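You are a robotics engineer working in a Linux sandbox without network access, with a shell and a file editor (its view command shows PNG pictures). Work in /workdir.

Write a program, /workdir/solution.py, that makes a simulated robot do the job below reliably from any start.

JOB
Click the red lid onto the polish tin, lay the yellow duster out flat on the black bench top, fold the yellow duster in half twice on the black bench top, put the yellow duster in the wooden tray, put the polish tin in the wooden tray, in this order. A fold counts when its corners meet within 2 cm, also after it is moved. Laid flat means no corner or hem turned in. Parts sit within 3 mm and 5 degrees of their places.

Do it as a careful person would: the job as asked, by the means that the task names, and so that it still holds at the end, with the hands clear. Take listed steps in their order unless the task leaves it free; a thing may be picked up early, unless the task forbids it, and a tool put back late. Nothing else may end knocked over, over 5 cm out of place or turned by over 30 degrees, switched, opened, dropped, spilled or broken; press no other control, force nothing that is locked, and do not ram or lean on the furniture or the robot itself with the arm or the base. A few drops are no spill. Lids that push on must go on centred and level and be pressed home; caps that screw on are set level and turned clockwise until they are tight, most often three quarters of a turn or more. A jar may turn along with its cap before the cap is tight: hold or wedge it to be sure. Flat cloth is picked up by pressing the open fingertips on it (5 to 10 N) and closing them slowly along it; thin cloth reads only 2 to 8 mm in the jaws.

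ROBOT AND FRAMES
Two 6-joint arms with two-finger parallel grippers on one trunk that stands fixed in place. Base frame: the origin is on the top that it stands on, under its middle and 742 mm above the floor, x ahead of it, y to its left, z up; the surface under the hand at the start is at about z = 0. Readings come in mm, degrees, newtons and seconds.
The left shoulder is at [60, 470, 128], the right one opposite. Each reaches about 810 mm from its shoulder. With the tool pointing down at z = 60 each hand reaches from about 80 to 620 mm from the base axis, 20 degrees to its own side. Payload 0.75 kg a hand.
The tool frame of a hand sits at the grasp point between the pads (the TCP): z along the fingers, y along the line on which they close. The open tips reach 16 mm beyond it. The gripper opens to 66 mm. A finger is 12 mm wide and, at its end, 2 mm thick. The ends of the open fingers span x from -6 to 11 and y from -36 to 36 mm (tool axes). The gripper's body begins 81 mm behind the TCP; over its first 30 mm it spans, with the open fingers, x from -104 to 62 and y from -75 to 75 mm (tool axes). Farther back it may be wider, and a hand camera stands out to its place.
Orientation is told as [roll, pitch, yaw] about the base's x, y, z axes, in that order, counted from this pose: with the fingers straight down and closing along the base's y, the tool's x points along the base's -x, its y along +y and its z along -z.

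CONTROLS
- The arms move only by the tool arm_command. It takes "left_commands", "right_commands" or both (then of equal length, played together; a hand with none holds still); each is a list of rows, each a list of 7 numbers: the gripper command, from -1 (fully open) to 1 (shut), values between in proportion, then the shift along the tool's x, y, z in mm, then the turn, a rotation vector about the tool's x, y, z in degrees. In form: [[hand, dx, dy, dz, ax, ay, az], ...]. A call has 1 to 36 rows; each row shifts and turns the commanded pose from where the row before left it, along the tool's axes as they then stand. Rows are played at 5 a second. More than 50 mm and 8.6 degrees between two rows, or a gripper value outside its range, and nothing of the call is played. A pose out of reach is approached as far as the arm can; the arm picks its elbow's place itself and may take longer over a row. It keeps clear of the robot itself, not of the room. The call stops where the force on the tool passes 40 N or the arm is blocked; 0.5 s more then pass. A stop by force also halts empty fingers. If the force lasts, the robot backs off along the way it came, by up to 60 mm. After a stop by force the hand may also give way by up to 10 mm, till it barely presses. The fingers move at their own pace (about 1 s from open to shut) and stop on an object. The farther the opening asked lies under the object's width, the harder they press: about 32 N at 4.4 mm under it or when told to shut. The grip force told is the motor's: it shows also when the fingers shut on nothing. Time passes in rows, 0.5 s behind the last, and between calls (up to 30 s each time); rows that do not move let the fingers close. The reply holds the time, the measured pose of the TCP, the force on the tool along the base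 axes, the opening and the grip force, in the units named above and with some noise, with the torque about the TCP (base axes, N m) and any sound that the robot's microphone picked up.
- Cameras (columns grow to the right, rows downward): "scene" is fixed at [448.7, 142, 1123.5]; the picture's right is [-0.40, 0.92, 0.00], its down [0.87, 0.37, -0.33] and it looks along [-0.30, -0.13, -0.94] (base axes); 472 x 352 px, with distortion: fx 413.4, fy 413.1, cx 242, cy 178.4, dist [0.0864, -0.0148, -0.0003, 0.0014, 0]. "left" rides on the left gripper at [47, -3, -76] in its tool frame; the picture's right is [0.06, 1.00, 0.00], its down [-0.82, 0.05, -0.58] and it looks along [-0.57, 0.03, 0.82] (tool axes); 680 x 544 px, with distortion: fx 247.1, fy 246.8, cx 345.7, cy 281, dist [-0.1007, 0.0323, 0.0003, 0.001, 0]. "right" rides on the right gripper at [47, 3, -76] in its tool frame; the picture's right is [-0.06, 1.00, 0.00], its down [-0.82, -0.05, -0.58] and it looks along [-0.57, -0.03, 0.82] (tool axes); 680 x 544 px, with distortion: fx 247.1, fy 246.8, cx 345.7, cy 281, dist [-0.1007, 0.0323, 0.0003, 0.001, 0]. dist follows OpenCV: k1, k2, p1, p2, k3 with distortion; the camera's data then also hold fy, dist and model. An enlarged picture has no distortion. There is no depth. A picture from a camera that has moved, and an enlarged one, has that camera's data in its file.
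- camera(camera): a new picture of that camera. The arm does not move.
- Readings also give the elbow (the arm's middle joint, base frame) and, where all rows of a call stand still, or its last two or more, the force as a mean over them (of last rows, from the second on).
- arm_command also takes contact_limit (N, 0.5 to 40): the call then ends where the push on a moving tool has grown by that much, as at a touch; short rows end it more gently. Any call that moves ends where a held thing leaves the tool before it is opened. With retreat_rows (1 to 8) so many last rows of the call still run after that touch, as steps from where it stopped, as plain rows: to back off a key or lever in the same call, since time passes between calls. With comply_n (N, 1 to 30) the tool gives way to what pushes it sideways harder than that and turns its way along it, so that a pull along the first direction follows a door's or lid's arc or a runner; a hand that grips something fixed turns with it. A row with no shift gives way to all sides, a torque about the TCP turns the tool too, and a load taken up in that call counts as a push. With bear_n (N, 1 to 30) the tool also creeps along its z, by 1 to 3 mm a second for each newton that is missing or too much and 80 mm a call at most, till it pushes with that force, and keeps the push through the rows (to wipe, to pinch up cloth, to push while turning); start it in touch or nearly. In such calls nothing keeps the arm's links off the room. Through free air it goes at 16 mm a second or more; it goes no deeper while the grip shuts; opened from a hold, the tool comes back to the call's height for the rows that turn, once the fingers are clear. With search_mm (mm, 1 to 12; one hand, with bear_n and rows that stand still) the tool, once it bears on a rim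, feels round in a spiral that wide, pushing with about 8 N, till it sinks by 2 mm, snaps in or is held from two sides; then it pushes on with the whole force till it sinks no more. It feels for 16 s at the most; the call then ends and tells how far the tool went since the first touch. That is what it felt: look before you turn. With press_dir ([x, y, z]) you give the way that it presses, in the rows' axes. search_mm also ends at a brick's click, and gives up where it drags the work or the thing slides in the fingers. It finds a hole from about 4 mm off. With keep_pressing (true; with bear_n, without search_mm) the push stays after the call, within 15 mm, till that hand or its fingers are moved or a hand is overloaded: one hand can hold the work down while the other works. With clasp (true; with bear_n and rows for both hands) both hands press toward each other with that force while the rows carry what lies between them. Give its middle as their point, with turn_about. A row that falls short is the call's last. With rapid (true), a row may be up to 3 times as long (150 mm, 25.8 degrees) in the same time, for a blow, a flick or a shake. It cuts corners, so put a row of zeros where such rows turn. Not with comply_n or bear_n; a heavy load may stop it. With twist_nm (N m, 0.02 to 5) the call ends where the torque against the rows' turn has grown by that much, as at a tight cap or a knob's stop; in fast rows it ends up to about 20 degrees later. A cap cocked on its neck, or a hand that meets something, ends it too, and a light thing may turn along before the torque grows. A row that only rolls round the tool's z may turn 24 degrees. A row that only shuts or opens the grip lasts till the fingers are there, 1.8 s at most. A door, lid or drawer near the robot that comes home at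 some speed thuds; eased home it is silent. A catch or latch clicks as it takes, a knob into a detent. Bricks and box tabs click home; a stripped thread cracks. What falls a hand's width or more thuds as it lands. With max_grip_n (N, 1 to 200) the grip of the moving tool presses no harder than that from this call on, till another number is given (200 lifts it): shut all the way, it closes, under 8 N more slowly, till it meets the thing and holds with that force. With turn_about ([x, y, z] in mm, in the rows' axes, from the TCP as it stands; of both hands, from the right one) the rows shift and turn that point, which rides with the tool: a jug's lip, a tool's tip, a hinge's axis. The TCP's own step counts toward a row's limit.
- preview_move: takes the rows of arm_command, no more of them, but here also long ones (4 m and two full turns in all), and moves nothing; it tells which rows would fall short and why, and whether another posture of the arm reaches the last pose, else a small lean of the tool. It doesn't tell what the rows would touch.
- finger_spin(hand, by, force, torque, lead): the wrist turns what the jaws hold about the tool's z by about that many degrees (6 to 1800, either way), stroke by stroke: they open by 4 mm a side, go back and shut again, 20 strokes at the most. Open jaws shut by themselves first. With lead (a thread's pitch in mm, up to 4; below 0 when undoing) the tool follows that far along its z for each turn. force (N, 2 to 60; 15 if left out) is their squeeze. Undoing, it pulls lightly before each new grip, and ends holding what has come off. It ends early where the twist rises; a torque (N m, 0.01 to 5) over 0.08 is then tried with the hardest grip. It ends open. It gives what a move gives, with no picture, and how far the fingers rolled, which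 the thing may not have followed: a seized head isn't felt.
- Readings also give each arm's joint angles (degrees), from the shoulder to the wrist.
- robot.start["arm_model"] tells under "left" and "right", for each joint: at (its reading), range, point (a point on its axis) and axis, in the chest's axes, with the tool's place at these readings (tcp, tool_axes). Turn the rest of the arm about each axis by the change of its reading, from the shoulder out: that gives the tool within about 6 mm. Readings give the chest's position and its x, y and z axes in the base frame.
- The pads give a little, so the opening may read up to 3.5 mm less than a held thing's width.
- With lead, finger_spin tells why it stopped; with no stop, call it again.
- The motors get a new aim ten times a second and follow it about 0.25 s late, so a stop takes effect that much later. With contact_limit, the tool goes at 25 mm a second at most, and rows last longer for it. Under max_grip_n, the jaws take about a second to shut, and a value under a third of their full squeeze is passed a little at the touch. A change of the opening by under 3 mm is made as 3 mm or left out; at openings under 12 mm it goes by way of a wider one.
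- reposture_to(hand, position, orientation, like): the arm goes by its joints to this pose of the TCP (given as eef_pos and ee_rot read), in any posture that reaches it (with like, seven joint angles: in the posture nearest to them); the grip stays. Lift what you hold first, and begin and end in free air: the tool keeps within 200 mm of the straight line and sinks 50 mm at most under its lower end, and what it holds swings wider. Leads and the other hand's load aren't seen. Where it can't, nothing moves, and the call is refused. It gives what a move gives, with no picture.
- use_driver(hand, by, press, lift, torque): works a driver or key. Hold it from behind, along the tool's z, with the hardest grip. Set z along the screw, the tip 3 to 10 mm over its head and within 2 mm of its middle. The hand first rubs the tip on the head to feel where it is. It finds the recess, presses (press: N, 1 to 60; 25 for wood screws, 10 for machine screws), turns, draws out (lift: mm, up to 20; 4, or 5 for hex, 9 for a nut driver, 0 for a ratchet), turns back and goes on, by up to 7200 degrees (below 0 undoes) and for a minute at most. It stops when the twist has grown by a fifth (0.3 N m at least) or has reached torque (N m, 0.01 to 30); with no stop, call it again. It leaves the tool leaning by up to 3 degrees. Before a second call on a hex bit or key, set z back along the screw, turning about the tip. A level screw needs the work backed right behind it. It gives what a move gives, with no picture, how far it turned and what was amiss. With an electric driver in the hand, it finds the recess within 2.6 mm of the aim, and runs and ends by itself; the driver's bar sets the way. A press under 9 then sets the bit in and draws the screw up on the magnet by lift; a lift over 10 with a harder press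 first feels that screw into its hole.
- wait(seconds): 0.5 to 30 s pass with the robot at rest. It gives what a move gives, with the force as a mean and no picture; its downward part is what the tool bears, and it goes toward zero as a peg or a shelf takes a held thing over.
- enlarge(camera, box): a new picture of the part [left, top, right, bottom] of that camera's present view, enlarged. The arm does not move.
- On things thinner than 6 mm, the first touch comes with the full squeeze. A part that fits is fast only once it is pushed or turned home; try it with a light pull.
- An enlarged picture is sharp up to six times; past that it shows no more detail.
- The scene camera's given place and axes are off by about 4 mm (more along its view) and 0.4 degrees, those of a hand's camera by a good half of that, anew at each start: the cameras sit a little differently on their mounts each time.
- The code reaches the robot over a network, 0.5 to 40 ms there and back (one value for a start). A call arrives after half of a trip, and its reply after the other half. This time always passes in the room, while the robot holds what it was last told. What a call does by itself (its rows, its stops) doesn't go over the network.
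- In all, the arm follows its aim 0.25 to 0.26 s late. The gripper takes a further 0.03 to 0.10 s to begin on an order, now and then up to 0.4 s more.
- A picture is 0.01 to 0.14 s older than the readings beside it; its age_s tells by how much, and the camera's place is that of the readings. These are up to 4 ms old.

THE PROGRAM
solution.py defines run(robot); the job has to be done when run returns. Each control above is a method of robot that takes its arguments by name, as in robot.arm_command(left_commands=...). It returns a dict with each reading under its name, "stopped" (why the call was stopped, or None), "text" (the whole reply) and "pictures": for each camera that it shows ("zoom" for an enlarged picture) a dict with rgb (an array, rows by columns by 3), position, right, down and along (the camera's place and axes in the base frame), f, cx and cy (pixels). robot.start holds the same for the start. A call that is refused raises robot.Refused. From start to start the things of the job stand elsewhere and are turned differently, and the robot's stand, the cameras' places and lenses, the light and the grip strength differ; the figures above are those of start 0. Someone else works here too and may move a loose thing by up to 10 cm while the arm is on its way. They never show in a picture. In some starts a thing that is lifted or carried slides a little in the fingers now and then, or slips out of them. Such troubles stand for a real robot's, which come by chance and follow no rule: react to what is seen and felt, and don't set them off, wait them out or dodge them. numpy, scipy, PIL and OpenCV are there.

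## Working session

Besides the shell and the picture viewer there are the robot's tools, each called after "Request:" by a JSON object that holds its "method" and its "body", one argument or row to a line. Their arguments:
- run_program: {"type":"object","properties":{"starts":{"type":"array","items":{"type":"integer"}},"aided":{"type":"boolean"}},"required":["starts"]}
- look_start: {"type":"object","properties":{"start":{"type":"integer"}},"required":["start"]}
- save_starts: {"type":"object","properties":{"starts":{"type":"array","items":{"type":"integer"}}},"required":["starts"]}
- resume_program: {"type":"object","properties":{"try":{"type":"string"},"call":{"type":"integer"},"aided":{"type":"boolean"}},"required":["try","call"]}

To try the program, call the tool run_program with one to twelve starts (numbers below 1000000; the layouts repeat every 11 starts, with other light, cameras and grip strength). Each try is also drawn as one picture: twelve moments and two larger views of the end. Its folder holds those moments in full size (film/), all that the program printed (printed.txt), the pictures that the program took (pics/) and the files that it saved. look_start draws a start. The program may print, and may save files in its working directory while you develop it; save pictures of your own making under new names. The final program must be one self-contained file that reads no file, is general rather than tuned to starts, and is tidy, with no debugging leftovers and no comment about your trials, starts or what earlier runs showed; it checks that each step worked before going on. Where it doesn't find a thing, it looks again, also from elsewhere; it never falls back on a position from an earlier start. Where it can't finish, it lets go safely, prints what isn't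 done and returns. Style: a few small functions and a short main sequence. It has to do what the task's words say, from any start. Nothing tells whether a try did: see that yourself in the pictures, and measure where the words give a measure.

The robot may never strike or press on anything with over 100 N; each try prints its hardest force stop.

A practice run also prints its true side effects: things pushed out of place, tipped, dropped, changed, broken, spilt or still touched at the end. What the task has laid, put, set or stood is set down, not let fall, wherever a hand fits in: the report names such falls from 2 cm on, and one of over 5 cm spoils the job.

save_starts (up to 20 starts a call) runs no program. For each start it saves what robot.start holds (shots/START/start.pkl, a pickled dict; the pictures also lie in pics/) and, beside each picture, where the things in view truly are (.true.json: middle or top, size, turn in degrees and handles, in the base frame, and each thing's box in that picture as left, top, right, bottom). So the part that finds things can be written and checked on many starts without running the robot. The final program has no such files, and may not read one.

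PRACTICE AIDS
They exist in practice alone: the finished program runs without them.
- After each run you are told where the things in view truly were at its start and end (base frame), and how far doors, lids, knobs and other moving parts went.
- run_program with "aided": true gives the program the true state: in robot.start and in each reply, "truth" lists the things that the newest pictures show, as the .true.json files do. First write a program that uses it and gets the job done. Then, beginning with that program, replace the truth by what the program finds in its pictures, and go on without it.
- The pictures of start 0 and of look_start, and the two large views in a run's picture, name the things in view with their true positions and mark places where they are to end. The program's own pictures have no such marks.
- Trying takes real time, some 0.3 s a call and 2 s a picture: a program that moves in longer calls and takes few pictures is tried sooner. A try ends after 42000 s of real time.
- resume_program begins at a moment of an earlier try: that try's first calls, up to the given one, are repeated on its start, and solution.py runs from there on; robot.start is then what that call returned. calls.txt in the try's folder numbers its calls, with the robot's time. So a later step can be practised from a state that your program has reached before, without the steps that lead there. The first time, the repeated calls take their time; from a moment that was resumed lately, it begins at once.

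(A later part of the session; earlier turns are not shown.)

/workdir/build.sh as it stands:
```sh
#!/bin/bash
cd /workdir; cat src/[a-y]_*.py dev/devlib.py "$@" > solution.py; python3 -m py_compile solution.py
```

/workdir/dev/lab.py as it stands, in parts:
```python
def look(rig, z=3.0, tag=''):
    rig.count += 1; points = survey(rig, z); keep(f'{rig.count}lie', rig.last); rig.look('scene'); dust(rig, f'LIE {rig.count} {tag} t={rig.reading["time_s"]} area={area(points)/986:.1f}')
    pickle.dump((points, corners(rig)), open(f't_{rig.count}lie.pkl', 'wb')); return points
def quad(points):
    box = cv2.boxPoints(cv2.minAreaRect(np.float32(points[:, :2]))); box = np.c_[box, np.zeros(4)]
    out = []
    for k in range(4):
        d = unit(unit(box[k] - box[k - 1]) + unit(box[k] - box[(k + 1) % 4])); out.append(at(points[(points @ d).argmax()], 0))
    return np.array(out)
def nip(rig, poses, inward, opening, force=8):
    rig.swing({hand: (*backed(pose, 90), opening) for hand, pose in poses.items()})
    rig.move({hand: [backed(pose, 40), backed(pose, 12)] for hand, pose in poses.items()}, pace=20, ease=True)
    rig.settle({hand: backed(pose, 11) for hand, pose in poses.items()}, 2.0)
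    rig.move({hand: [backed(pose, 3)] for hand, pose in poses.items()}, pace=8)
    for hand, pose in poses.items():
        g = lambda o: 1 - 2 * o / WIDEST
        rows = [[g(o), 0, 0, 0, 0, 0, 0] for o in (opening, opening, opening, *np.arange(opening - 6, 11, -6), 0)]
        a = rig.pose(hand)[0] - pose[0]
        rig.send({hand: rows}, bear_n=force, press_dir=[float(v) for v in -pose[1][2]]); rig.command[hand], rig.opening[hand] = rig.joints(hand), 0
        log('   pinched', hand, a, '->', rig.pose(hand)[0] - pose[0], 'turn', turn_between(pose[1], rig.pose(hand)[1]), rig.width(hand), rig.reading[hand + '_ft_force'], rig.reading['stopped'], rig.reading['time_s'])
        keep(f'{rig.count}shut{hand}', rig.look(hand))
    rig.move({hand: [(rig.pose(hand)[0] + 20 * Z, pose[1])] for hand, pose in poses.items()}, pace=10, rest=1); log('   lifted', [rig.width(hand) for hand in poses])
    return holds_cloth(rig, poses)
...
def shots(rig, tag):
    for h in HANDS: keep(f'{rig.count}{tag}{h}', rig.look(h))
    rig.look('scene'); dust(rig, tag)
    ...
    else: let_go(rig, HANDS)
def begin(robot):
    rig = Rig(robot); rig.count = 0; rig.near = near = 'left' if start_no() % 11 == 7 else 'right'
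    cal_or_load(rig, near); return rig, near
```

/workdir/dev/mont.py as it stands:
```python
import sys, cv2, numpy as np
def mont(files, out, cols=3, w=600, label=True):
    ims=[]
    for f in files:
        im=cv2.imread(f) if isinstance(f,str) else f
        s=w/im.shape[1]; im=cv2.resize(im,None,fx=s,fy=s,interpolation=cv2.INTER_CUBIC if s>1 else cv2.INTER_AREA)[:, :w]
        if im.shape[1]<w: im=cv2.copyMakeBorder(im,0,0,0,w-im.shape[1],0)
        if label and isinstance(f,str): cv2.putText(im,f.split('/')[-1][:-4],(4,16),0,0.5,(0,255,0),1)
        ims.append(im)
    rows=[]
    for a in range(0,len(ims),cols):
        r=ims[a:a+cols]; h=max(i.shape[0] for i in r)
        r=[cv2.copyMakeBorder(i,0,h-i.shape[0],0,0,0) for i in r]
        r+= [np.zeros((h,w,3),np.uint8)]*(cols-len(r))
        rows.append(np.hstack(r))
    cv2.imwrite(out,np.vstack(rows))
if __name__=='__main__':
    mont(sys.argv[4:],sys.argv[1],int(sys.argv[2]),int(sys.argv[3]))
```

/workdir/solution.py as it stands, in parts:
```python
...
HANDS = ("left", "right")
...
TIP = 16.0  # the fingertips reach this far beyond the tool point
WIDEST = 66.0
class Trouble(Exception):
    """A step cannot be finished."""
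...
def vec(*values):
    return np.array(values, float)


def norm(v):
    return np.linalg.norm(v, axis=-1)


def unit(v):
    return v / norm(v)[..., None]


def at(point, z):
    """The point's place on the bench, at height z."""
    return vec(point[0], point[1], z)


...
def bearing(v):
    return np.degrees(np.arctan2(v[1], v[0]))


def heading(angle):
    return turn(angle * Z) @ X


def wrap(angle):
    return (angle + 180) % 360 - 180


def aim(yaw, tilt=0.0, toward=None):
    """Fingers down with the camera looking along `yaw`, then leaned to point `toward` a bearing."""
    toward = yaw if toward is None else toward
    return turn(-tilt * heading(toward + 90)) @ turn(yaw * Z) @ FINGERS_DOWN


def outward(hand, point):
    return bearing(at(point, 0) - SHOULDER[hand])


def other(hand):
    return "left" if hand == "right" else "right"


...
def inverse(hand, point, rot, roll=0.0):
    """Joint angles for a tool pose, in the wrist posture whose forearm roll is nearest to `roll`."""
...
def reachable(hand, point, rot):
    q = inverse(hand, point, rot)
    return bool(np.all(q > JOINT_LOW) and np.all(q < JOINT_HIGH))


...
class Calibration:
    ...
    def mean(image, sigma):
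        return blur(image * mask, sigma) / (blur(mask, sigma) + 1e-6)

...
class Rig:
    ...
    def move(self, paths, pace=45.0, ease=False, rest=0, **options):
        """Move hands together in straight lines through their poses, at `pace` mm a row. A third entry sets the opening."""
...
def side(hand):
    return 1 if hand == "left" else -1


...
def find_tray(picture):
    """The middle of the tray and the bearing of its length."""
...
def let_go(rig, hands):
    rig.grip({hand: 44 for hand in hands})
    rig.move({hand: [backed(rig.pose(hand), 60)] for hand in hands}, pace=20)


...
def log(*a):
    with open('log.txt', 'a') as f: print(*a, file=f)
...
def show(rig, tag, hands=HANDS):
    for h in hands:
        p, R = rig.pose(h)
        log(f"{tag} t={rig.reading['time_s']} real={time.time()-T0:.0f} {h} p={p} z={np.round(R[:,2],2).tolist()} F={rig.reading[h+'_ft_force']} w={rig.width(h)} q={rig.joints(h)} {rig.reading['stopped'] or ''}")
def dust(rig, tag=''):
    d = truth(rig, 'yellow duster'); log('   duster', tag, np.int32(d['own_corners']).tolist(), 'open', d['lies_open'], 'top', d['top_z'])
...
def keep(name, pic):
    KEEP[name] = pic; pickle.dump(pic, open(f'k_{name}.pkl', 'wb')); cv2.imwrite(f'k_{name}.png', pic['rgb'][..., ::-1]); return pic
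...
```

View /workdir/v/b.png

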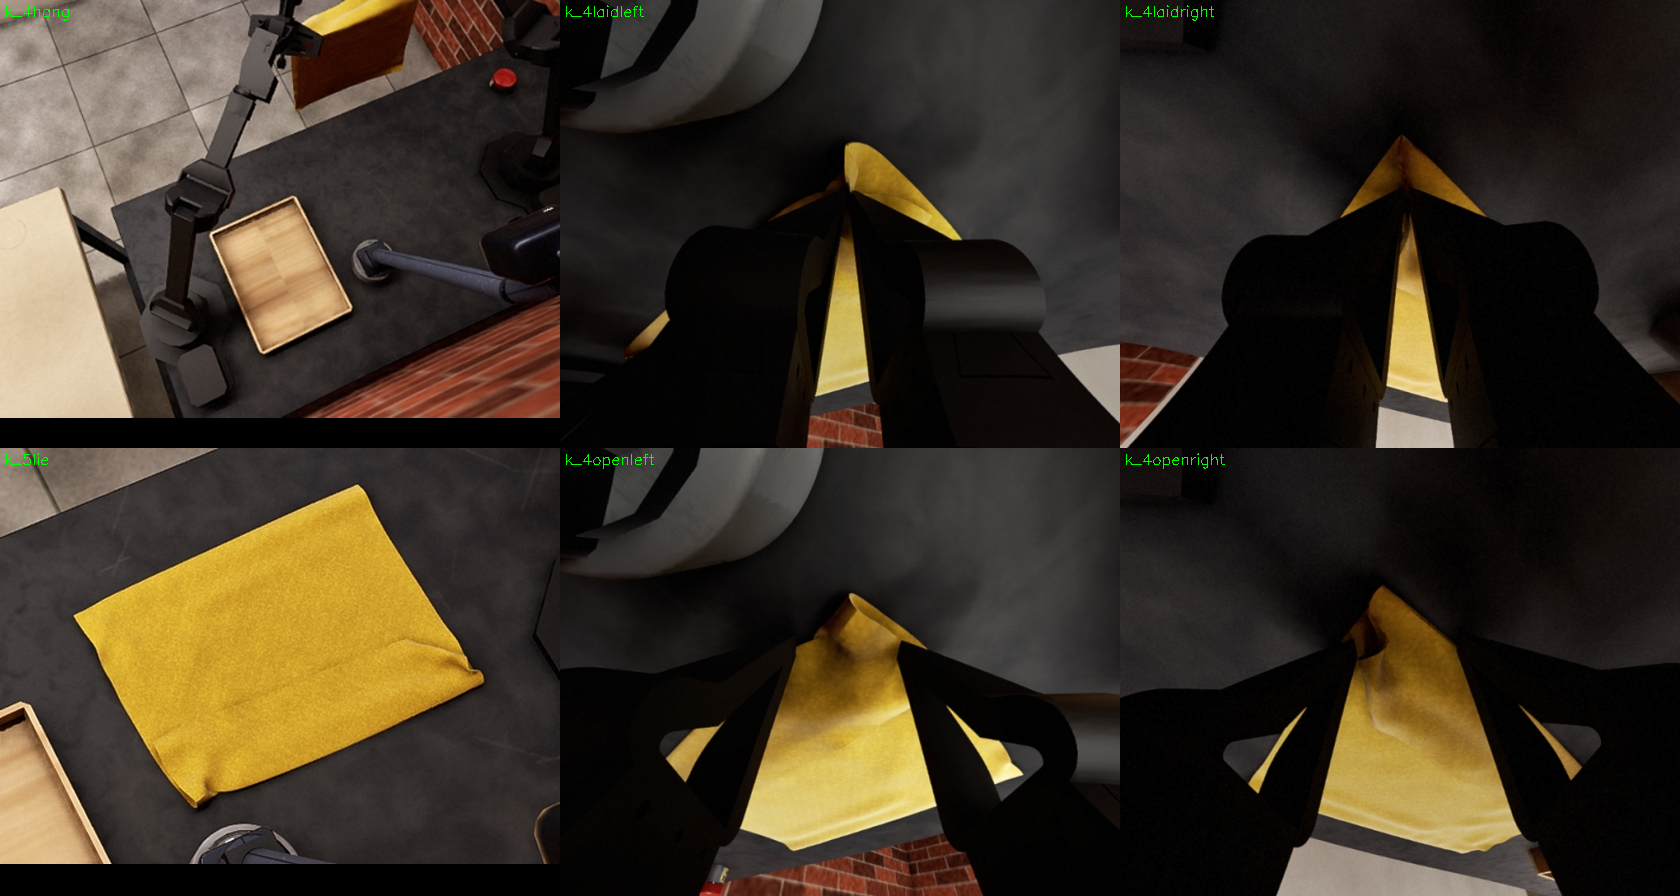

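View /workdir/runs/014_start6/film.png

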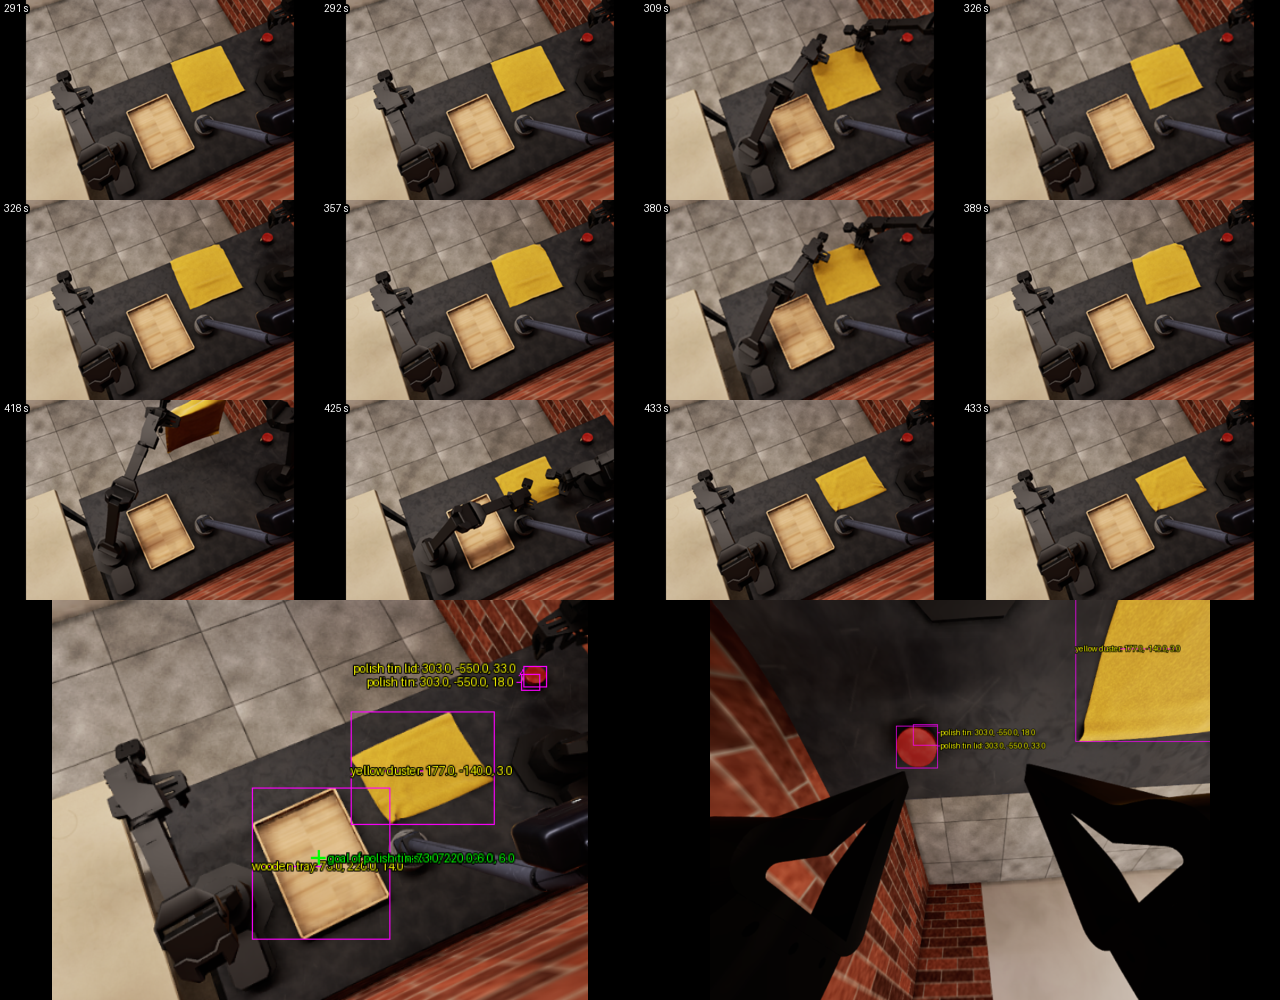

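```bash
cd /workdir && python3 - <<'E'
s=open('dev/lab.py').read()
s=s.replace("for o in (opening, opening, opening, *np.arange(opening - 6, 11, -6), 0)]","for o in (opening, opening, opening, 0)]")
s=s.replace("def begin","""def leaned(hand, tip, yaw, toward, least=0):
    for tilt in range(least, 70, 2):
        rot = aim(yaw, tilt, toward)
        if reachable(hand, tip - TIP * rot[:, 2], rot): return tip - TIP * rot[:, 2], rot
    raise Trouble(f'reach {hand} {tip} {yaw}')
def midfold(rig, near, edges, inset, opening, least, end_middle, end_bearing, way, yaw0):
    far, s = other(near), side(near)
    line = unit(edges[near] - edges[far]); spots = {near: edges[near] - inset * line, far: edges[far] + inset * line}
    span = norm(spots[near] - spots[far]); b0 = bearing(line); tw = wrap(end_bearing - b0); mid = (spots[near] + spots[far]) / 2
    sign = {near: 1, far: -1}
    hang = end_middle - 200 * way
    path = [(at(mid, 0), 0), (at(mid, 20), 0), (at(mid, 90), 0), (at(mid, 170), 0)] + [(at(mid + k * (hang - mid), 170), k * tw) for k in (0.25, 0.5, 0.75, 1)]
    path += [(at(hang + d * way, z), tw) for d, z in ((5, 150), (60, 125), (125, 70), (185, 14), (200, 5))]
    poses = {}
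    for hand in HANDS:
        poses[hand] = []
        for m, t in path:
            tip = m + sign[hand] * span / 2 * heading(b0 + t); yaw = b0 + t + yaw0[hand]
            poses[hand].append(leaned(hand, tip, yaw, (b0 + t + (180 if hand == near else 0)) if least or not t else outward(hand, tip), least))
    log('midfold', spots, [inverse(h, *poses[h][k]) for h in HANDS for k in (0, 7, -1)])
    if not nip(rig, {h: poses[h][0] for h in HANDS}, None, opening): let_go(rig, HANDS); return False
    rig.move({h: poses[h][2:4] for h in HANDS}, pace=25, rest=1); show(rig, 'up'); shots(rig, 'up')
    rig.move({h: poses[h][4:8] for h in HANDS}, pace=30, rest=3); show(rig, 'hang'); keep(f'{rig.count}hang', rig.look('scene')); dust(rig, 'hang')
    rig.move({h: poses[h][8:] for h in HANDS}, pace=20); show(rig, 'laid'); shots(rig, 'laid')
    let_go(rig, HANDS); return True
def begin""")
open('dev/lab.py','w').write(s)
E
cat > dev/e9.py <<'E'
def run(robot):
    rig, near = begin(robot); far, s = other(near), side(near)
    for _ in range(3):
        points = look(rig); Q = quad(points); edges = {}
        for hand, pair in zip((far, near), np.split(Q[np.argsort(Q[:, 1] * s)], 2)):
            back, front = sorted(pair, key=lambda c: c[0]); edges[hand] = front + 155 * unit(back - front)
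        if midfold(rig, near, edges, 10, 36, 0, vec(232, 30 * s, 0), 0, -s * Y, {far: 0, near: 0}): break
    for _ in range(3):
        points = look(rig); Q = quad(points); log('quad', Q)
        edges = {hand: pair.mean(0) for hand, pair in zip((far, near), np.split(Q[np.argsort(Q[:, 1] * s)], 2))}
        if midfold(rig, near, edges, 14, 40, 28, vec(140, 100 * s, 0), 90 * s, -X, {far: 0, near: 180}): break
    look(rig)
E
./build.sh dev/lab.py dev/e9.py && cat > /tmp/chk.py <<'E'
import pickle,runpy,os,numpy as np
os.chdir('/tmp')
S=runpy.run_path('/workdir/solution.py'); G=S['run'].__globals__; globals().update({k:v for k,v in G.items() if k[:2]!='__'})
G['nip']=lambda rig,poses,inward,opening: print({h:(p[0],p[1][:,1],p[1][:,2]) for h,p in poses.items()},inward)
G['let_go']=lambda *a:0; G['log']=print
near,far,s='right','left',-1
midfold(None,near,{far:vec(243,14,0),near:vec(228,-298,0)},10,36,0,vec(232,30*s,0),0,-s*Y,{far:0,near:0})
midfold(None,near,{far:vec(232,-14,0),near:vec(232,-171,0)},14,40,28,vec(140,100*s,0),90*s,-X,{far:0,near:180})
E
python3 /tmp/chk.py
```

```text
midfold {'right': array([ 228.5, -288. ,    0. ]), 'left': array([242.5,   4. ,   0. ])} [array([-68.6,  36.1,  77.3,   0. ,  66.6,  24.1]), array([-87.9,  46.3,  36.2,  -0. ,  55.4, -87.9]), array([-87. ,  35.7,  76.9,   0. ,  67.3, -87. ]), array([ 47.2,  -3.9, 139.8,   0. ,  44.1, 140. ]), array([37. ,  7.8, 88.1,  0. , 84.1, 37. ]), array([54.1, 44.6, 60.5,  0. , 74.8, 54.1])]
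{'left': (array([242.5,   4. ,  16. ]), array([ 1., -0.,  0.]), array([ 0.,  0., -1.])), 'right': (array([ 228.5, -288. ,   16. ]), array([ 1., -0.,  0.]), array([ 0.,  0., -1.]))} None
midfold {'right': array([ 232., -157.,    0.]), 'left': array([232., -28.,   0.])} [array([-66.6,  27.1,  99.1, -22.2,  29.7,  40.4]), array([-55.3,  27.5,  63.6, -17. ,  66.3,  38.5]), array([-78.8,  23.5, 104.2, -12.3,  25.3,  21.1]), array([ 50.9,   4.3, 136.3,  46.8,  24. , -79.8]), array([ 36.1,  -1.1, 104.2,  25.5,  61.9, -63.1]), array([ 68.6,  -4.9, 146.8,  40.6,  15.3, -58.7])]
{'left': (array([232. , -20.5,  14.1]), array([ 1.,  0., -0.]), array([ 0. , -0.5, -0.9])), 'right': (array([ 232. , -164.5,   14.1]), array([-1.,  0., -0.]), array([ 0. ,  0.5, -0.9]))} None
```

Request:
{"method": "resume_program", "body": {
  "try": "011_start6",
  "call": 235,
  "aided": true
}}

```text
start 6: the program ran to its end; ended at 360 s after 60 calls; force stops 0; side effects: none; picture: runs/015_start6/film.png
truly, at the start (base frame, mm): polish tin middle [251.0, -212.0, 18.0], turned 168.0 degrees; polish tin lid middle [300.0, -333.0, 7.0], turned -88.0 degrees; yellow duster middle [-196.0, -110.0, 25.0], its own corners [[-164.0, -148.0, 1.0], [-145.0, -19.0, 2.0], [-147.0, -116.0, 59.0], [-212.0, -218.0, 7.0]], 18% lying open; black bench top top [90.0, -100.0, 0.0], turned 90.0 degrees; wooden tray top [73.0, 220.0, 6.0], turned 91.0 degrees
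truly, at the end (base frame, mm): polish tin middle [303.0, -550.0, 18.0], turned 94.0 degrees; polish tin lid middle [303.0, -550.0, 33.0], turned -140.0 degrees; yellow duster middle [213.0, -89.0, 7.0], its own corners [[299.0, -142.0, 1.0], [282.0, -138.0, 1.0], [307.0, -147.0, 16.0], [304.0, -151.0, 11.0]], 26% lying open; black bench top top [90.0, -100.0, 0.0], turned 90.0 degrees; wooden tray top [73.0, 220.0, 6.0], turned 91.0 degrees; wooden tray middle [73.0, 220.0, 14.0], turned 91.0 degrees
```

```bash
cd /workdir; cat runs/015_start6/log.txt | cut -c1-200;  python3 dev/mont.py v/b.png 4 480 $(ls -tr runs/015_start6/k_*.png)
```

```text
   duster LIE 1  t=291.5 area=98.2 [[403, 7, 1], [90, 22, 1], [82, -293, 16], [383, -308, 1]] open 0.99 top 16.0
midfold {'right': array([ 228.3, -288. ,    0. ]), 'left': array([242.5,   4.4,   0. ])} [array([-68.6,  36. ,  77.5,   0. ,  66.5,  24.2]), array([-87.9,  46.3,  36.2,   0. ,  55.4, -87.9]), array([-
   pinched left [ 0.6 -1.4  9.1] -> [ 0.2 -4.4  2.2] turn [-0.7 -1.4  0.2] 2.2 [0.8, -0.7, 10.1] None 301.0
   pinched right [-0.4 -1.   1. ] -> [1.1 0.  1. ] turn [-0.1 -0.   0.4] 3.6 [0.0, 1.7, 10.9] None 307.2
   lifted [2.2, 3.0]
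up t=310.7 real=115 left p=[241.6   3.3 175.4] z=[-0.0, 0.02, -1.0] F=[-4.9, 7.3, -3.7] w=2.2 q=[-68.3  30.7  55.6  -1.2  94.8  24.7] 
up t=310.7 real=115 right p=[ 227.  -287.8  182.7] z=[-0.0, -0.0, -1.0] F=[0.4, 0.4, -3.3] w=3.0 q=[ 45.7 -20.4 119.2   3.3  81.9 141.3] 
   duster up [[242, 17, 24], [222, 9, 33], [223, -296, 31], [229, -297, 32]] open 0.11 top 180.0
hang t=315.1 real=155 left p=[  89.  -219.5  171.8] z=[0.04, -0.65, -0.76] F=[0.3, 11.9, -2.6] w=2.2 q=[-87.3  46.9  36.6  -0.8  55.5 -87.6] 
hang t=315.1 real=155 right p=[ 375.8 -229.6  185.5] z=[-0.01, -0.01, -1.0] F=[-5.9, -4.2, -2.7] w=3.0 q=[35.6  8.  87.7  3.5 85.3 38.4] 
   duster hang [[75, -234, 23], [80, -271, 43], [386, -245, 34], [389, -240, 34]] open 0.11 top 184.0
laid t=319.1 real=187 left p=[ 89.2 -35.   19.8] z=[0.0, -0.02, -1.0] F=[1.6, -10.0, 3.8] w=2.2 q=[-86.3  35.6  77.4  -1.2  65.4 -86.6] 
laid t=319.1 real=187 right p=[376.8 -30.   20.4] z=[-0.0, -0.01, -1.0] F=[-8.1, -9.6, 0.3] w=3.0 q=[52.9 44.6 60.4  3.3 75.8 55.7] 
   duster laid [[68, -156, 4], [68, -150, 4], [385, -164, 19], [385, -167, 10]] open 0.46 top 20.0
   duster LIE 2  t=327.1 area=47.1 [[69, -173, 5], [68, -168, 5], [382, -161, 18], [382, -164, 10]] open 0.49 top 28.0
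quad [[  77.5  -48.8    0. ]
 [  69.9 -174.1    0. ]
 [ 384.8 -166.4    0. ]
 [ 376.4  -12.4    0. ]]
midfold {'right': array([ 227.3, -156.2,    0. ]), 'left': array([227. , -44.6,   0. ])} [array([-68. ,  29.1,  95.4, -20. ,  30.7,  36.8]), array([-55.8,  29.2,  60.8, -16.6,  67.2,  37.5]), array([-
   pinched left [-0.1 -0.   7.2] -> [ 0.1 -6.8  7. ] turn [-0.7 -2.2  0.3] 3.4 [-1.2, 4.1, 10.0] None 340.8
   pinched right [2.2 1.2 5.6] -> [3.  6.5 5.6] turn [ 0.6 -1.8 -0.4] 4.3 [-0.5, -1.4, 10.0] None 343.3
   lifted [2.9, 4.2]
up t=347.0 real=418 left p=[224.7 -36.2 178.3] z=[-0.0, -0.46, -0.89] F=[0.3, -1.7, -2.8] w=2.9 q=[-67.7  17.5  80.3 -13.5  56.9  26.4] 
up t=347.0 real=418 right p=[ 226.2 -163.4  181.4] z=[-0.01, 0.46, -0.89] F=[-0.1, 2.1, -4.3] w=4.0 q=[ 50.3 -14.9 119.1  24.1  56.1 -45.3] 
   duster up [[221, -163, 20], [222, -158, 25], [253, -148, 24], [247, -162, 23]] open 0.1 top 179.0
hang t=349.2 real=437 left p=[340.4 -36.9 187.7] z=[-0.0, -0.47, -0.88] F=[-7.2, 7.8, -3.5] w=2.9 q=[-55.2  29.   60.6 -18.4  67.3  38.2] 
hang t=349.2 real=437 right p=[ 339.5 -162.7  184.6] z=[-0.01, 0.47, -0.88] F=[-5.7, -2.9, -2.2] w=4.0 q=[ 35.5   0.  102.7  29.   62.8 -60.3] 
   duster hang [[335, -153, 23], [336, -149, 28], [368, -143, 27], [368, -152, 27]] open 0.1 top 185.0
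laid t=353.1 real=466 left p=[145.2 -41.2  26.5] z=[0.01, -0.48, -0.88] F=[1.4, -1.4, 4.3] w=2.9 q=[-78.1  24.3 101.6 -13.2  25.9  21.6] 
laid t=353.1 real=466 right p=[ 147.7 -159.8   25.5] z=[0.02, 0.48, -0.87] F=[3.2, 0.9, 7.0] w=4.3 q=[ 67.   -4.8 144.9  39.9  15.6 -53.2] 
   duster laid [[285, -151, 1], [268, -146, 1], [294, -155, 13], [289, -160, 11]] open 0.25 top 28.0
   duster LIE 3  t=360.3 area=24.9 [[299, -142, 1], [282, -138, 1], [307, -147, 16], [304, -151, 11]] open 0.26 top 31.0
```

View /workdir/v/b.png

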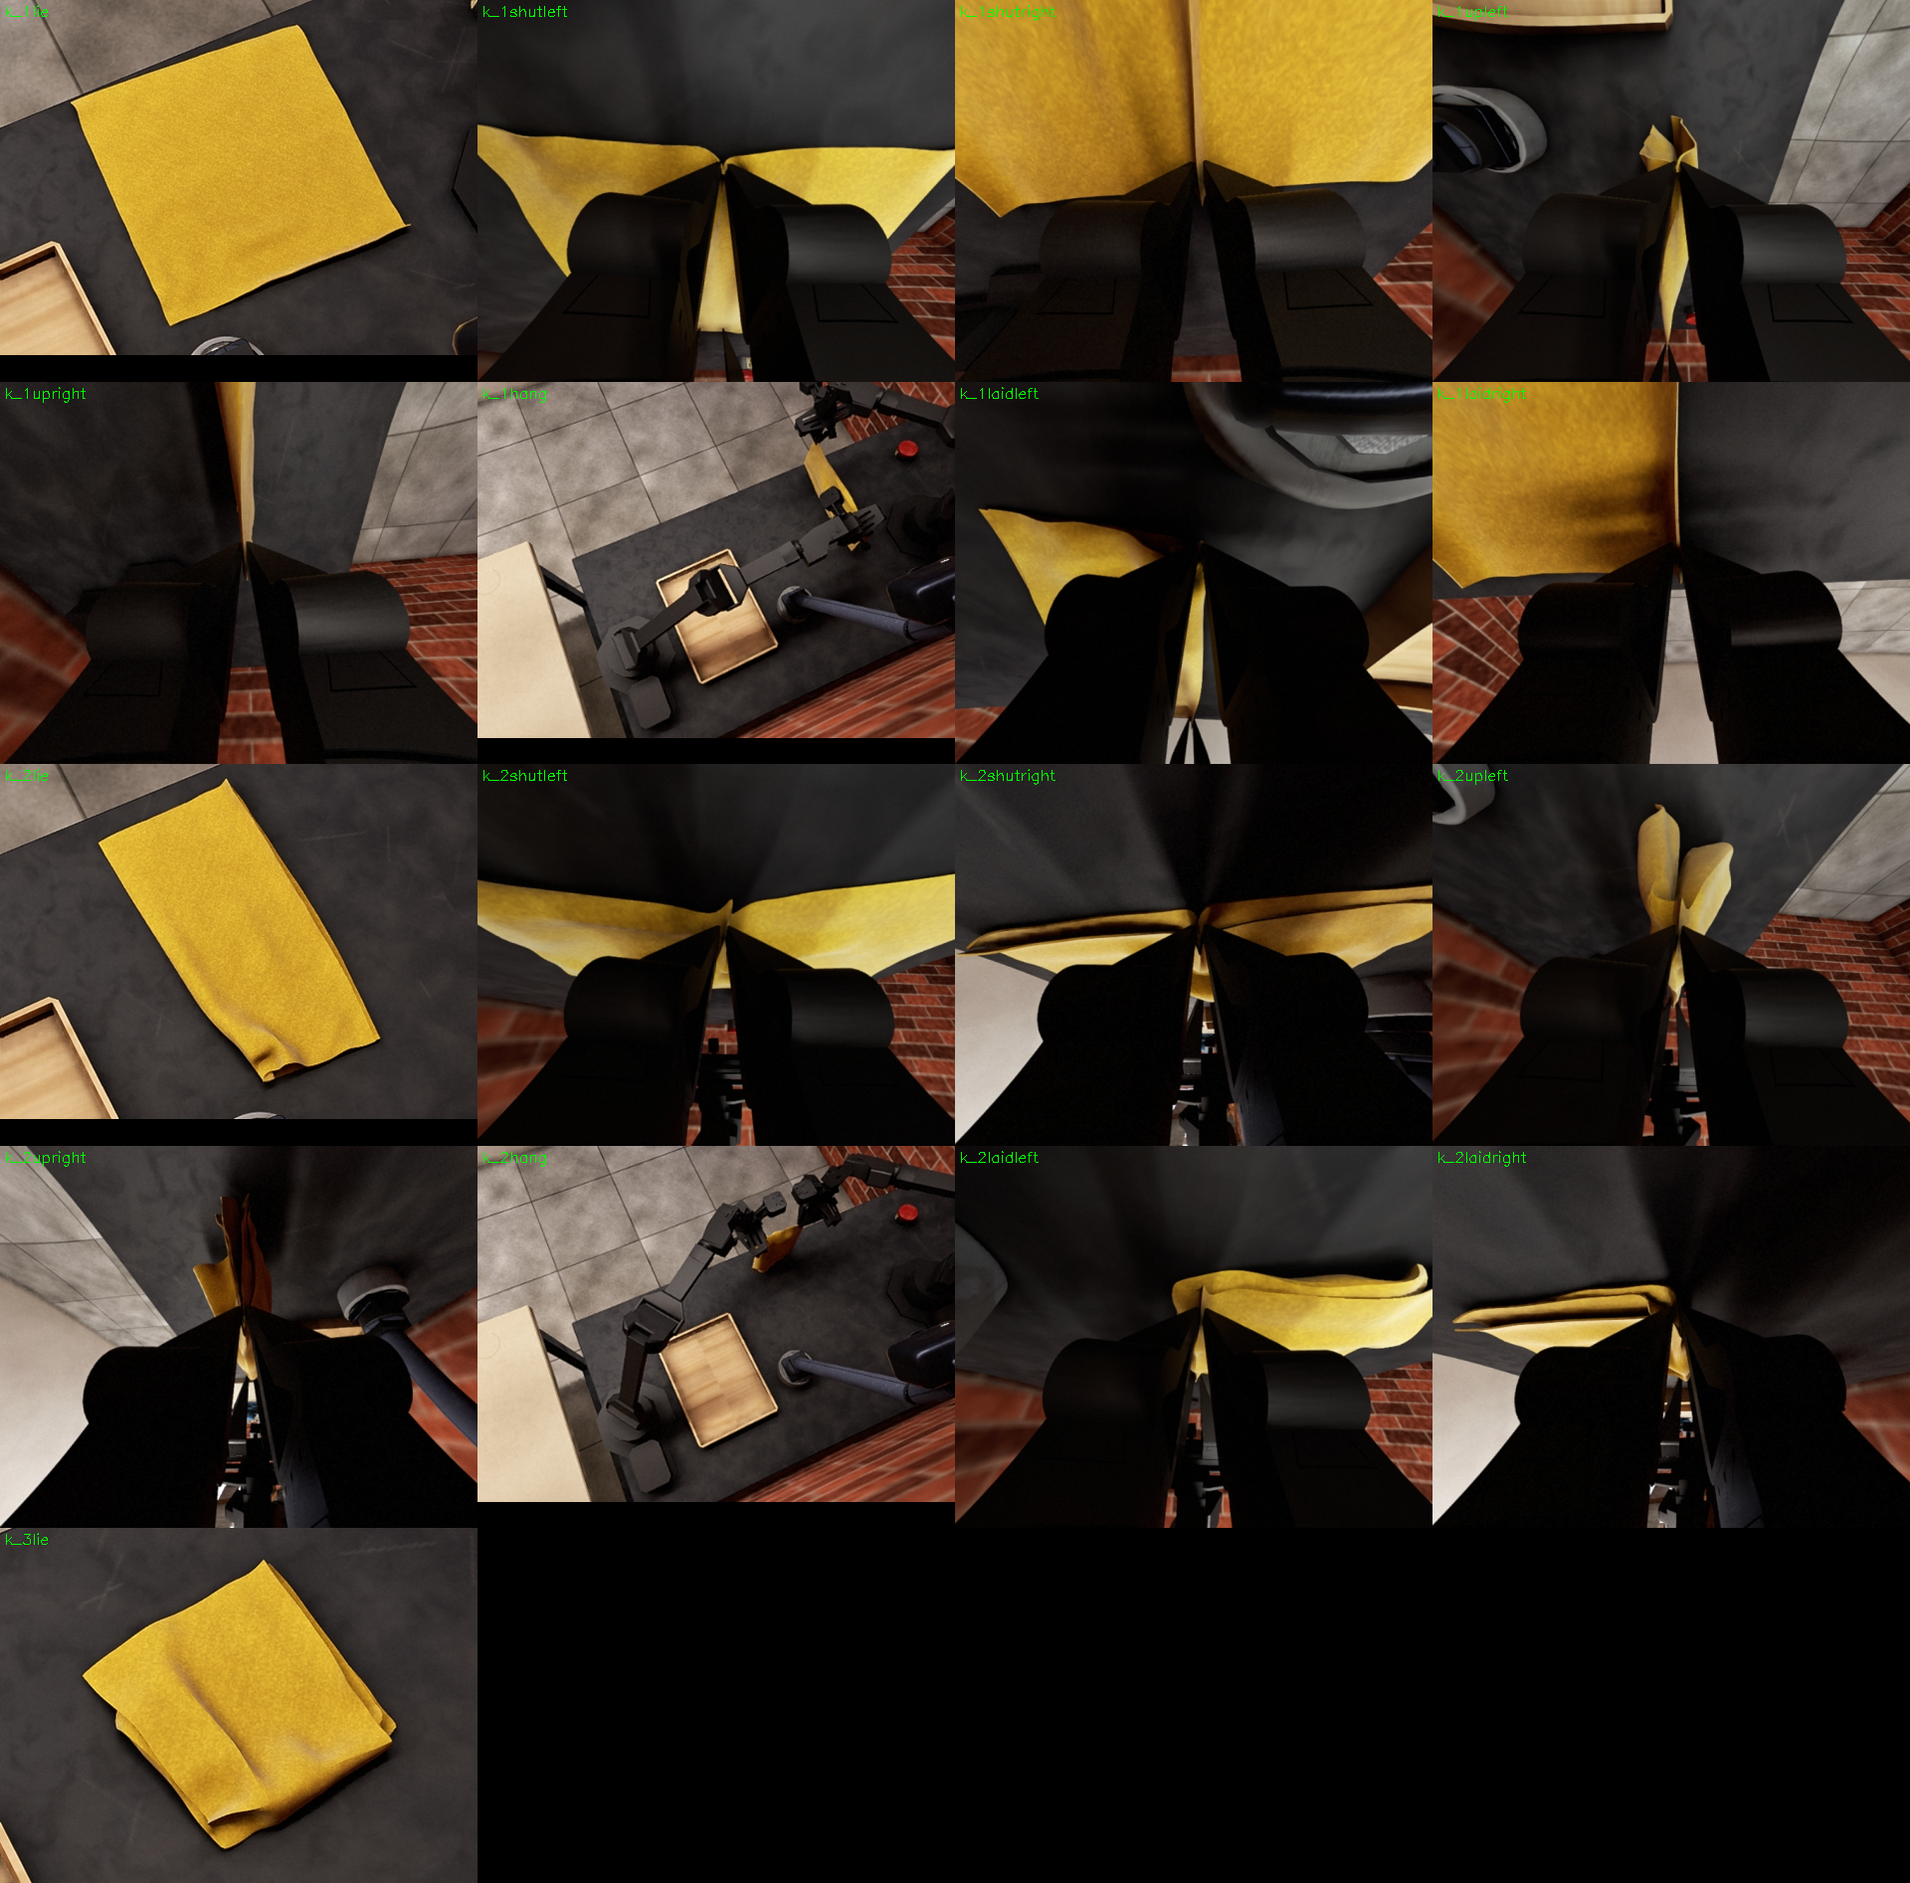

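```bash
cd /workdir && python3 - <<'E'
s=open('dev/lab.py').read()
s=s.replace("(125, 70), (185, 14), (200, 5))]","(125, 70), (180, 22), (200, low))]").replace("end_bearing, way, yaw0):","end_bearing, way, yaw0, low):")
s=s.replace("""show(rig, 'laid'); shots(rig, 'laid')
    let_go(rig, HANDS); return True""","""show(rig, 'laid'); shots(rig, 'laid')
    drop(rig, {h: poses[h][-1] for h in HANDS}, way); return True
def drop(rig, poses, way):
    rig.move({h: [(p + 14 * way, R, 30), (p + 28 * way, R, WIDEST), (p + 36 * way + 12 * Z, R), (p + 36 * way + 70 * Z, R)] for h, (p, R) in poses.items()}, pace=16)
def to_tray(rig, near, points, tray, inset, opening):
    far, s = other(near), side(near)
    Q = quad(points); a, b = sorted(Q, key=lambda c: c[0])[:2]; along = unit(a - b); inward = np.cross(Z, along); inward *= np.sign(inward[0])
    edge = (a + b) / 2; edge = min([p for p in points if abs((p - edge) @ along) < 10], key=lambda p: p @ inward)
    spot = at(edge + inset * inward, 0); yaw = bearing(inward) + 90 * s
    pose = leaned(far, spot, yaw, yaw); log('to tray', spot, yaw)
    if not nip(rig, {far: pose}, None, opening, 10): let_go(rig, [far]); return False
    way = heading(tray[1]); way *= np.sign(-s * way[1]); across = np.cross(Z, way); across *= np.sign(across[0])
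    end = tray[0] + 88 * way + 10 * across; hang = end - 195 * way; tw = wrap(bearing(way) - bearing(-inward))
    path = [(at(spot + 10 * inward, 50), 0), (at(spot + 50 * inward, 130), 0), (at(spot + 60 * inward, 200), 0)]
    path += [(at(path[-1][0] + k * (hang - path[-1][0]), 200), k * tw) for k in (0.33, 0.66, 1)]
    path += [(at(hang + d * way, z + 6), tw) for d, z in ((5, 150), (60, 122), (120, 70), (175, 26), (195, 16))]
    poses = [leaned(far, tip, yaw + t, outward(far, tip)) for tip, t in path]
    rig.move({far: poses[:3]}, pace=25, rest=1); show(rig, 'up'); shots(rig, 'up')
    rig.move({far: poses[3:6]}, pace=30, rest=3); show(rig, 'hang'); keep(f'{rig.count}hang', rig.look('scene')); dust(rig, 'hang')
    rig.move({far: poses[6:]}, pace=20); show(rig, 'laid'); shots(rig, 'laid')
    drop(rig, {far: poses[-1]}, 0.6 * way); return True""")
open('dev/lab.py','w').write(s)
s=open('dev/e9.py').read()
s=s.replace("{far: 0, near: 0})","{far: 0, near: 0}, 11)").replace("{far: 0, near: 180})","{far: 0, near: 180}, 15)")
s=s.replace("""    look(rig)
""","""    tray = find_tray(rig.scene)
    for _ in range(3):
        if to_tray(rig, near, look(rig, 8), tray, 14, 44): break
    look(rig)
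""")
open('dev/e9.py','w').write(s)
E
./build.sh dev/lab.py dev/e9.py && cat > /tmp/chk.py <<'E'
import pickle,runpy,os,numpy as np
os.chdir('/tmp')
S=runpy.run_path('/workdir/solution.py'); G=S['run'].__globals__; globals().update({k:v for k,v in G.items() if k[:2]!='__'})
G['nip']=lambda rig,poses,*a: print({h:(p[0],p[1][:,1],p[1][:,2]) for h,p in poses.items()}) or 1
for k in ('let_go','show','shots','keep','dust'): G[k]=lambda *a:0
G['log']=print
class R:
    count=0
    def look(s,*a): pass
    def move(s,paths,**k):
        for h,P in paths.items():
            for p in P: print(h,p[0],inverse(h,*p[:2]))
pts,C=pickle.load(open('/workdir/runs/015_start6/t_3lie.pkl','rb'))
to_tray(R(),'right',pts,(vec(73,220,0),90),14,44)
E
python3 /tmp/chk.py
```

```text
to tray [ 157.4 -109.7    0. ] -78.79203070676854
{'left': (array([ 157.3, -109.1,   16. ]), array([ 1. ,  0.2, -0. ]), array([ 0., -0., -1.]))}
left [ 167.  -106.6   66. ] [-79.5  51.7  38.6   0.   85.7  -0.7]
left [205.8 -97.3 145.8] [-75.6  44.9  36.5   0.   88.6   3.2]
left [215.  -93.3 215.2] [-74.6  38.3  36.4  -0.   87.3   4.2]
left [172.3 -28.4 216. ] [-77.3  34.9  40.4   0.  104.7  34.9]
left [128.3  41.3 216. ] [-80.9  14.8  72.7   0.   92.5  64.6]
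left [ 83. 113. 216.] [-86.3  -0.4  92.8   0.   87.6  93.7]
left [ 83. 118. 172.] [-86.3  -0.4 101.2   0.   79.2  93.7]
left [ 83. 173. 144.] [-85.6  -9.1 116.5   0.   72.6  94.4]
left [ 83. 233.  92.] [-84.5 -16.3 134.3   0.   62.   95.5]
left [ 83. 288.  48.] [-82.8 -21.9 148.9   0.   52.9  97.2]
left [ 83. 308.  38.] [-81.9 -24.6 153.3   0.   51.3  98.1]
left [ 83.  316.4  38. ] [-81.5 -26.6 154.7   0.   51.9  98.5]
left [ 83.  324.8  38. ] [-81.  -28.7 156.    0.   52.7  99. ]
left [ 83.  329.6  50. ] [-80.7 -32.2 155.3   0.   56.9  99.3]
left [ 83.  329.6 108. ] [-80.7 -39.4 146.8   0.   72.5  99.3]
```

Request:
{"method": "resume_program", "body": {
  "try": "011_start6",
  "call": 235,
  "aided": true
}}

```text
start 6: the program crashed; ended at 367 s after 65 calls; force stops 0; side effects: po cloth is still touched; picture: runs/016_start6/film.png
truly, at the start (base frame, mm): polish tin middle [251.0, -212.0, 18.0], turned 168.0 degrees; polish tin lid middle [300.0, -333.0, 7.0], turned -88.0 degrees; yellow duster middle [-196.0, -110.0, 25.0], its own corners [[-164.0, -148.0, 1.0], [-145.0, -19.0, 2.0], [-147.0, -116.0, 59.0], [-212.0, -218.0, 7.0]], 18% lying open; black bench top top [90.0, -100.0, 0.0], turned 90.0 degrees; wooden tray top [73.0, 220.0, 6.0], turned 91.0 degrees
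truly, at the end (base frame, mm): polish tin middle [303.0, -550.0, 18.0], turned 94.0 degrees; polish tin lid middle [303.0, -550.0, 33.0], turned -140.0 degrees; yellow duster middle [202.0, -55.0, 14.0], its own corners [[190.0, 8.0, 4.0], [239.0, -167.0, 7.0], [250.0, -147.0, 19.0], [294.0, -10.0, 1.0]], 28% lying open; black bench top top [90.0, -100.0, 0.0], turned 90.0 degrees; wooden tray top [73.0, 220.0, 6.0], turned 91.0 degrees; wooden tray middle [73.0, 220.0, 14.0], turned 91.0 degrees
Traceback (most recent call last):
  File "solution.py", line 1086, in run
    if to_tray(rig, near, look(rig, 8), tray, 14, 44): break
       ~~~~~~~^^^^^^^^^^^^^^^^^^^^^^^^^^^^^^^^^^^^^^^
  File "solution.py", line 1065, in to_tray
    poses = [leaned(far, tip, yaw + t, outward(far, tip)) for tip, t in path]
             ~~~~~~^^^^^^^^^^^^^^^^^^^^^^^^^^^^^^^^^^^^^^
  File "solution.py", line 1030, in leaned
    raise Trouble(f'reach {hand} {tip} {yaw}')
<run_path>.Trouble: reach left [ 27.4 206.4 128. ] -268.0
```

```bash
cd /workdir; cat runs/016_start6/log.txt | cut -c1-200;  python3 dev/mont.py v/b.png 4 440 $(ls -tr runs/016_start6/k_*.png | grep -v "k_1[a-z]*left\|k_1[a-z]*right\|1hang\|1lie\|2hang\|3[a-z]*right")
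```

```text
   duster LIE 1  t=291.5 area=98.2 [[403, 7, 1], [90, 22, 1], [82, -293, 16], [383, -308, 1]] open 0.99 top 16.0
midfold {'right': array([ 228.3, -288. ,    0. ]), 'left': array([242.5,   4.4,   0. ])} [array([-68.6,  36. ,  77.5,   0. ,  66.5,  24.2]), array([-87.9,  46.3,  36.2,   0. ,  55.4, -87.9]), array([-
   pinched left [-0.5 -1.7  6.2] -> [ 0.4 -4.   2.5] turn [-0.2 -1.6 -0.3] 2.1 [-0.2, 1.0, 12.1] None 301.0
   pinched right [ 0.3 -1.1  0.9] -> [1.7 0.  1. ] turn [-0.2 -0.3  0.8] 3.8 [1.2, 2.0, 11.6] None 307.2
   lifted [2.1, 2.5]
up t=310.6 real=147 left p=[244.1   3.7 172.6] z=[-0.01, 0.02, -1.0] F=[-3.4, 5.2, -3.5] w=2.1 q=[-68.   30.8  55.9  -1.2  94.3  24.8] 
up t=310.6 real=147 right p=[ 227.1 -288.1  182.7] z=[-0.0, -0.0, -1.0] F=[0.0, 1.2, -4.2] w=2.5 q=[ 45.7 -20.4 119.2   3.3  81.9 141.4] 
   duster up [[239, 14, 16], [237, 11, 14], [220, -303, 32], [229, -299, 32]] open 0.08 top 182.0
hang t=315.0 real=186 left p=[  89.5 -220.3  176.5] z=[0.03, -0.65, -0.76] F=[-0.4, 9.4, -1.0] w=1.9 q=[-87.2  47.3  35.   -1.   56.5 -87.5] 
hang t=315.0 real=186 right p=[ 377.2 -231.1  185.1] z=[-0.01, -0.0, -1.0] F=[-5.7, -4.2, -1.6] w=2.5 q=[35.3  8.1 87.6  3.7 85.4 38.4] 
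   duster hang [[75, -252, 25], [79, -255, 23], [393, -246, 35], [389, -235, 34]] open 0.1 top 184.0
laid t=319.0 real=229 left p=[ 88.6 -33.5  23.2] z=[0.01, -0.01, -1.0] F=[1.0, -10.3, 1.4] w=2.1 q=[-86.4  35.4  77.2  -1.   66.4 -86.7] 
laid t=319.0 real=229 right p=[377.  -29.4  25.5] z=[0.0, -0.01, -1.0] F=[-8.3, -10.9, -0.3] w=2.5 q=[53.  44.4 59.7  2.9 76.7 55.6] 
   duster laid [[71, -169, 5], [77, -175, 6], [391, -159, 19], [387, -162, 9]] open 0.48 top 25.0
   duster LIE 2  t=325.4 area=48.4 [[66, -170, 4], [71, -176, 4], [385, -154, 18], [381, -157, 9]] open 0.49 top 24.0
quad [[  72.9  -32.6    0. ]
 [  72.3 -176.1    0. ]
 [ 389.2 -159.4    0. ]
 [ 376.3   -8.     0. ]]
midfold {'right': array([ 230.1, -153.8,    0. ]), 'left': array([225.2, -34.3,   0. ])} [array([-68.2,  27.3,  98.6, -18.9,  28.7,  34. ]), array([-55.6,  28.4,  62.1, -16.8,  66.7,  38. ]), array([-
   pinched left [ 2.2 -3.9  7.1] -> [ 3.  -9.1  7.1] turn [-0.5 -2.2  0. ] 1.9 [-2.7, 6.0, 10.3] None 333.4
   pinched right [2.4 1.8 6.5] -> [0.8 5.6 6.1] turn [ 0.4 -0.8 -0.8] 2.7 [-3.1, -2.9, 8.4] None 339.6
   lifted [1.8, 2.7]
up t=343.2 real=445 left p=[223.5 -27.1 178.7] z=[0.02, -0.46, -0.89] F=[-1.3, -1.6, -4.1] w=1.9 q=[-67.9  15.5  83.1 -12.1  55.7  24.1] 
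up t=343.2 real=445 right p=[ 231.6 -162.2  183.5] z=[-0.02, 0.47, -0.88] F=[0.3, 1.4, -3.9] w=2.7 q=[ 49.1 -14.  117.9  25.2  57.2 -48.8] 
   duster up [[138, -47, 8], [212, -173, 25], [264, -138, 27], [308, -72, 11]] open 0.18 top 179.0
hang t=345.4 real=478 left p=[339.8 -31.2 188.7] z=[-0.0, -0.47, -0.88] F=[-6.2, 7.2, -3.8] w=1.8 q=[-54.9  27.7  62.5 -18.5  66.6  38.3] 
hang t=345.4 real=478 right p=[ 340.2 -166.7  184.3] z=[-0.0, 0.47, -0.88] F=[-6.0, -2.5, -3.2] w=2.7 q=[ 35.1  -0.3 103.   28.7  62.9 -60.4] 
   duster hang [[246, -7, 7], [343, -165, 23], [363, -136, 27], [373, -68, 10]] open 0.16 top 184.0
laid t=349.3 real=516 left p=[141.1 -33.5  31. ] z=[-0.0, -0.47, -0.88] F=[0.7, -1.8, 1.7] w=1.8 q=[-78.3  22.8 102.7 -13.   27.2  21.1] 
laid t=349.3 real=516 right p=[ 144.8 -167.1   29.8] z=[0.01, 0.47, -0.88] F=[2.9, 3.6, -0.1] w=2.7 q=[ 66.7  -6.6 145.2  36.2  18.2 -50. ] 
   duster laid [[195, 1, 4], [277, -167, 7], [285, -150, 17], [333, -8, 19]] open 0.29 top 56.0
   duster LIE 3  t=356.6 area=30.4 [[196, 2, 5], [276, -168, 7], [285, -150, 17], [335, -3, 14]] open 0.32 top 55.0
to tray [149.5 -42.8   0. ] -116.19856986658868
   pinched left [-1.  -0.6  4.1] -> [ 0.1 -3.3  3.4] turn [-0.9 -1.1 -0.2] 5.0 [1.3, -5.0, 11.9] None 366.0
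   lifted [4.3]
```

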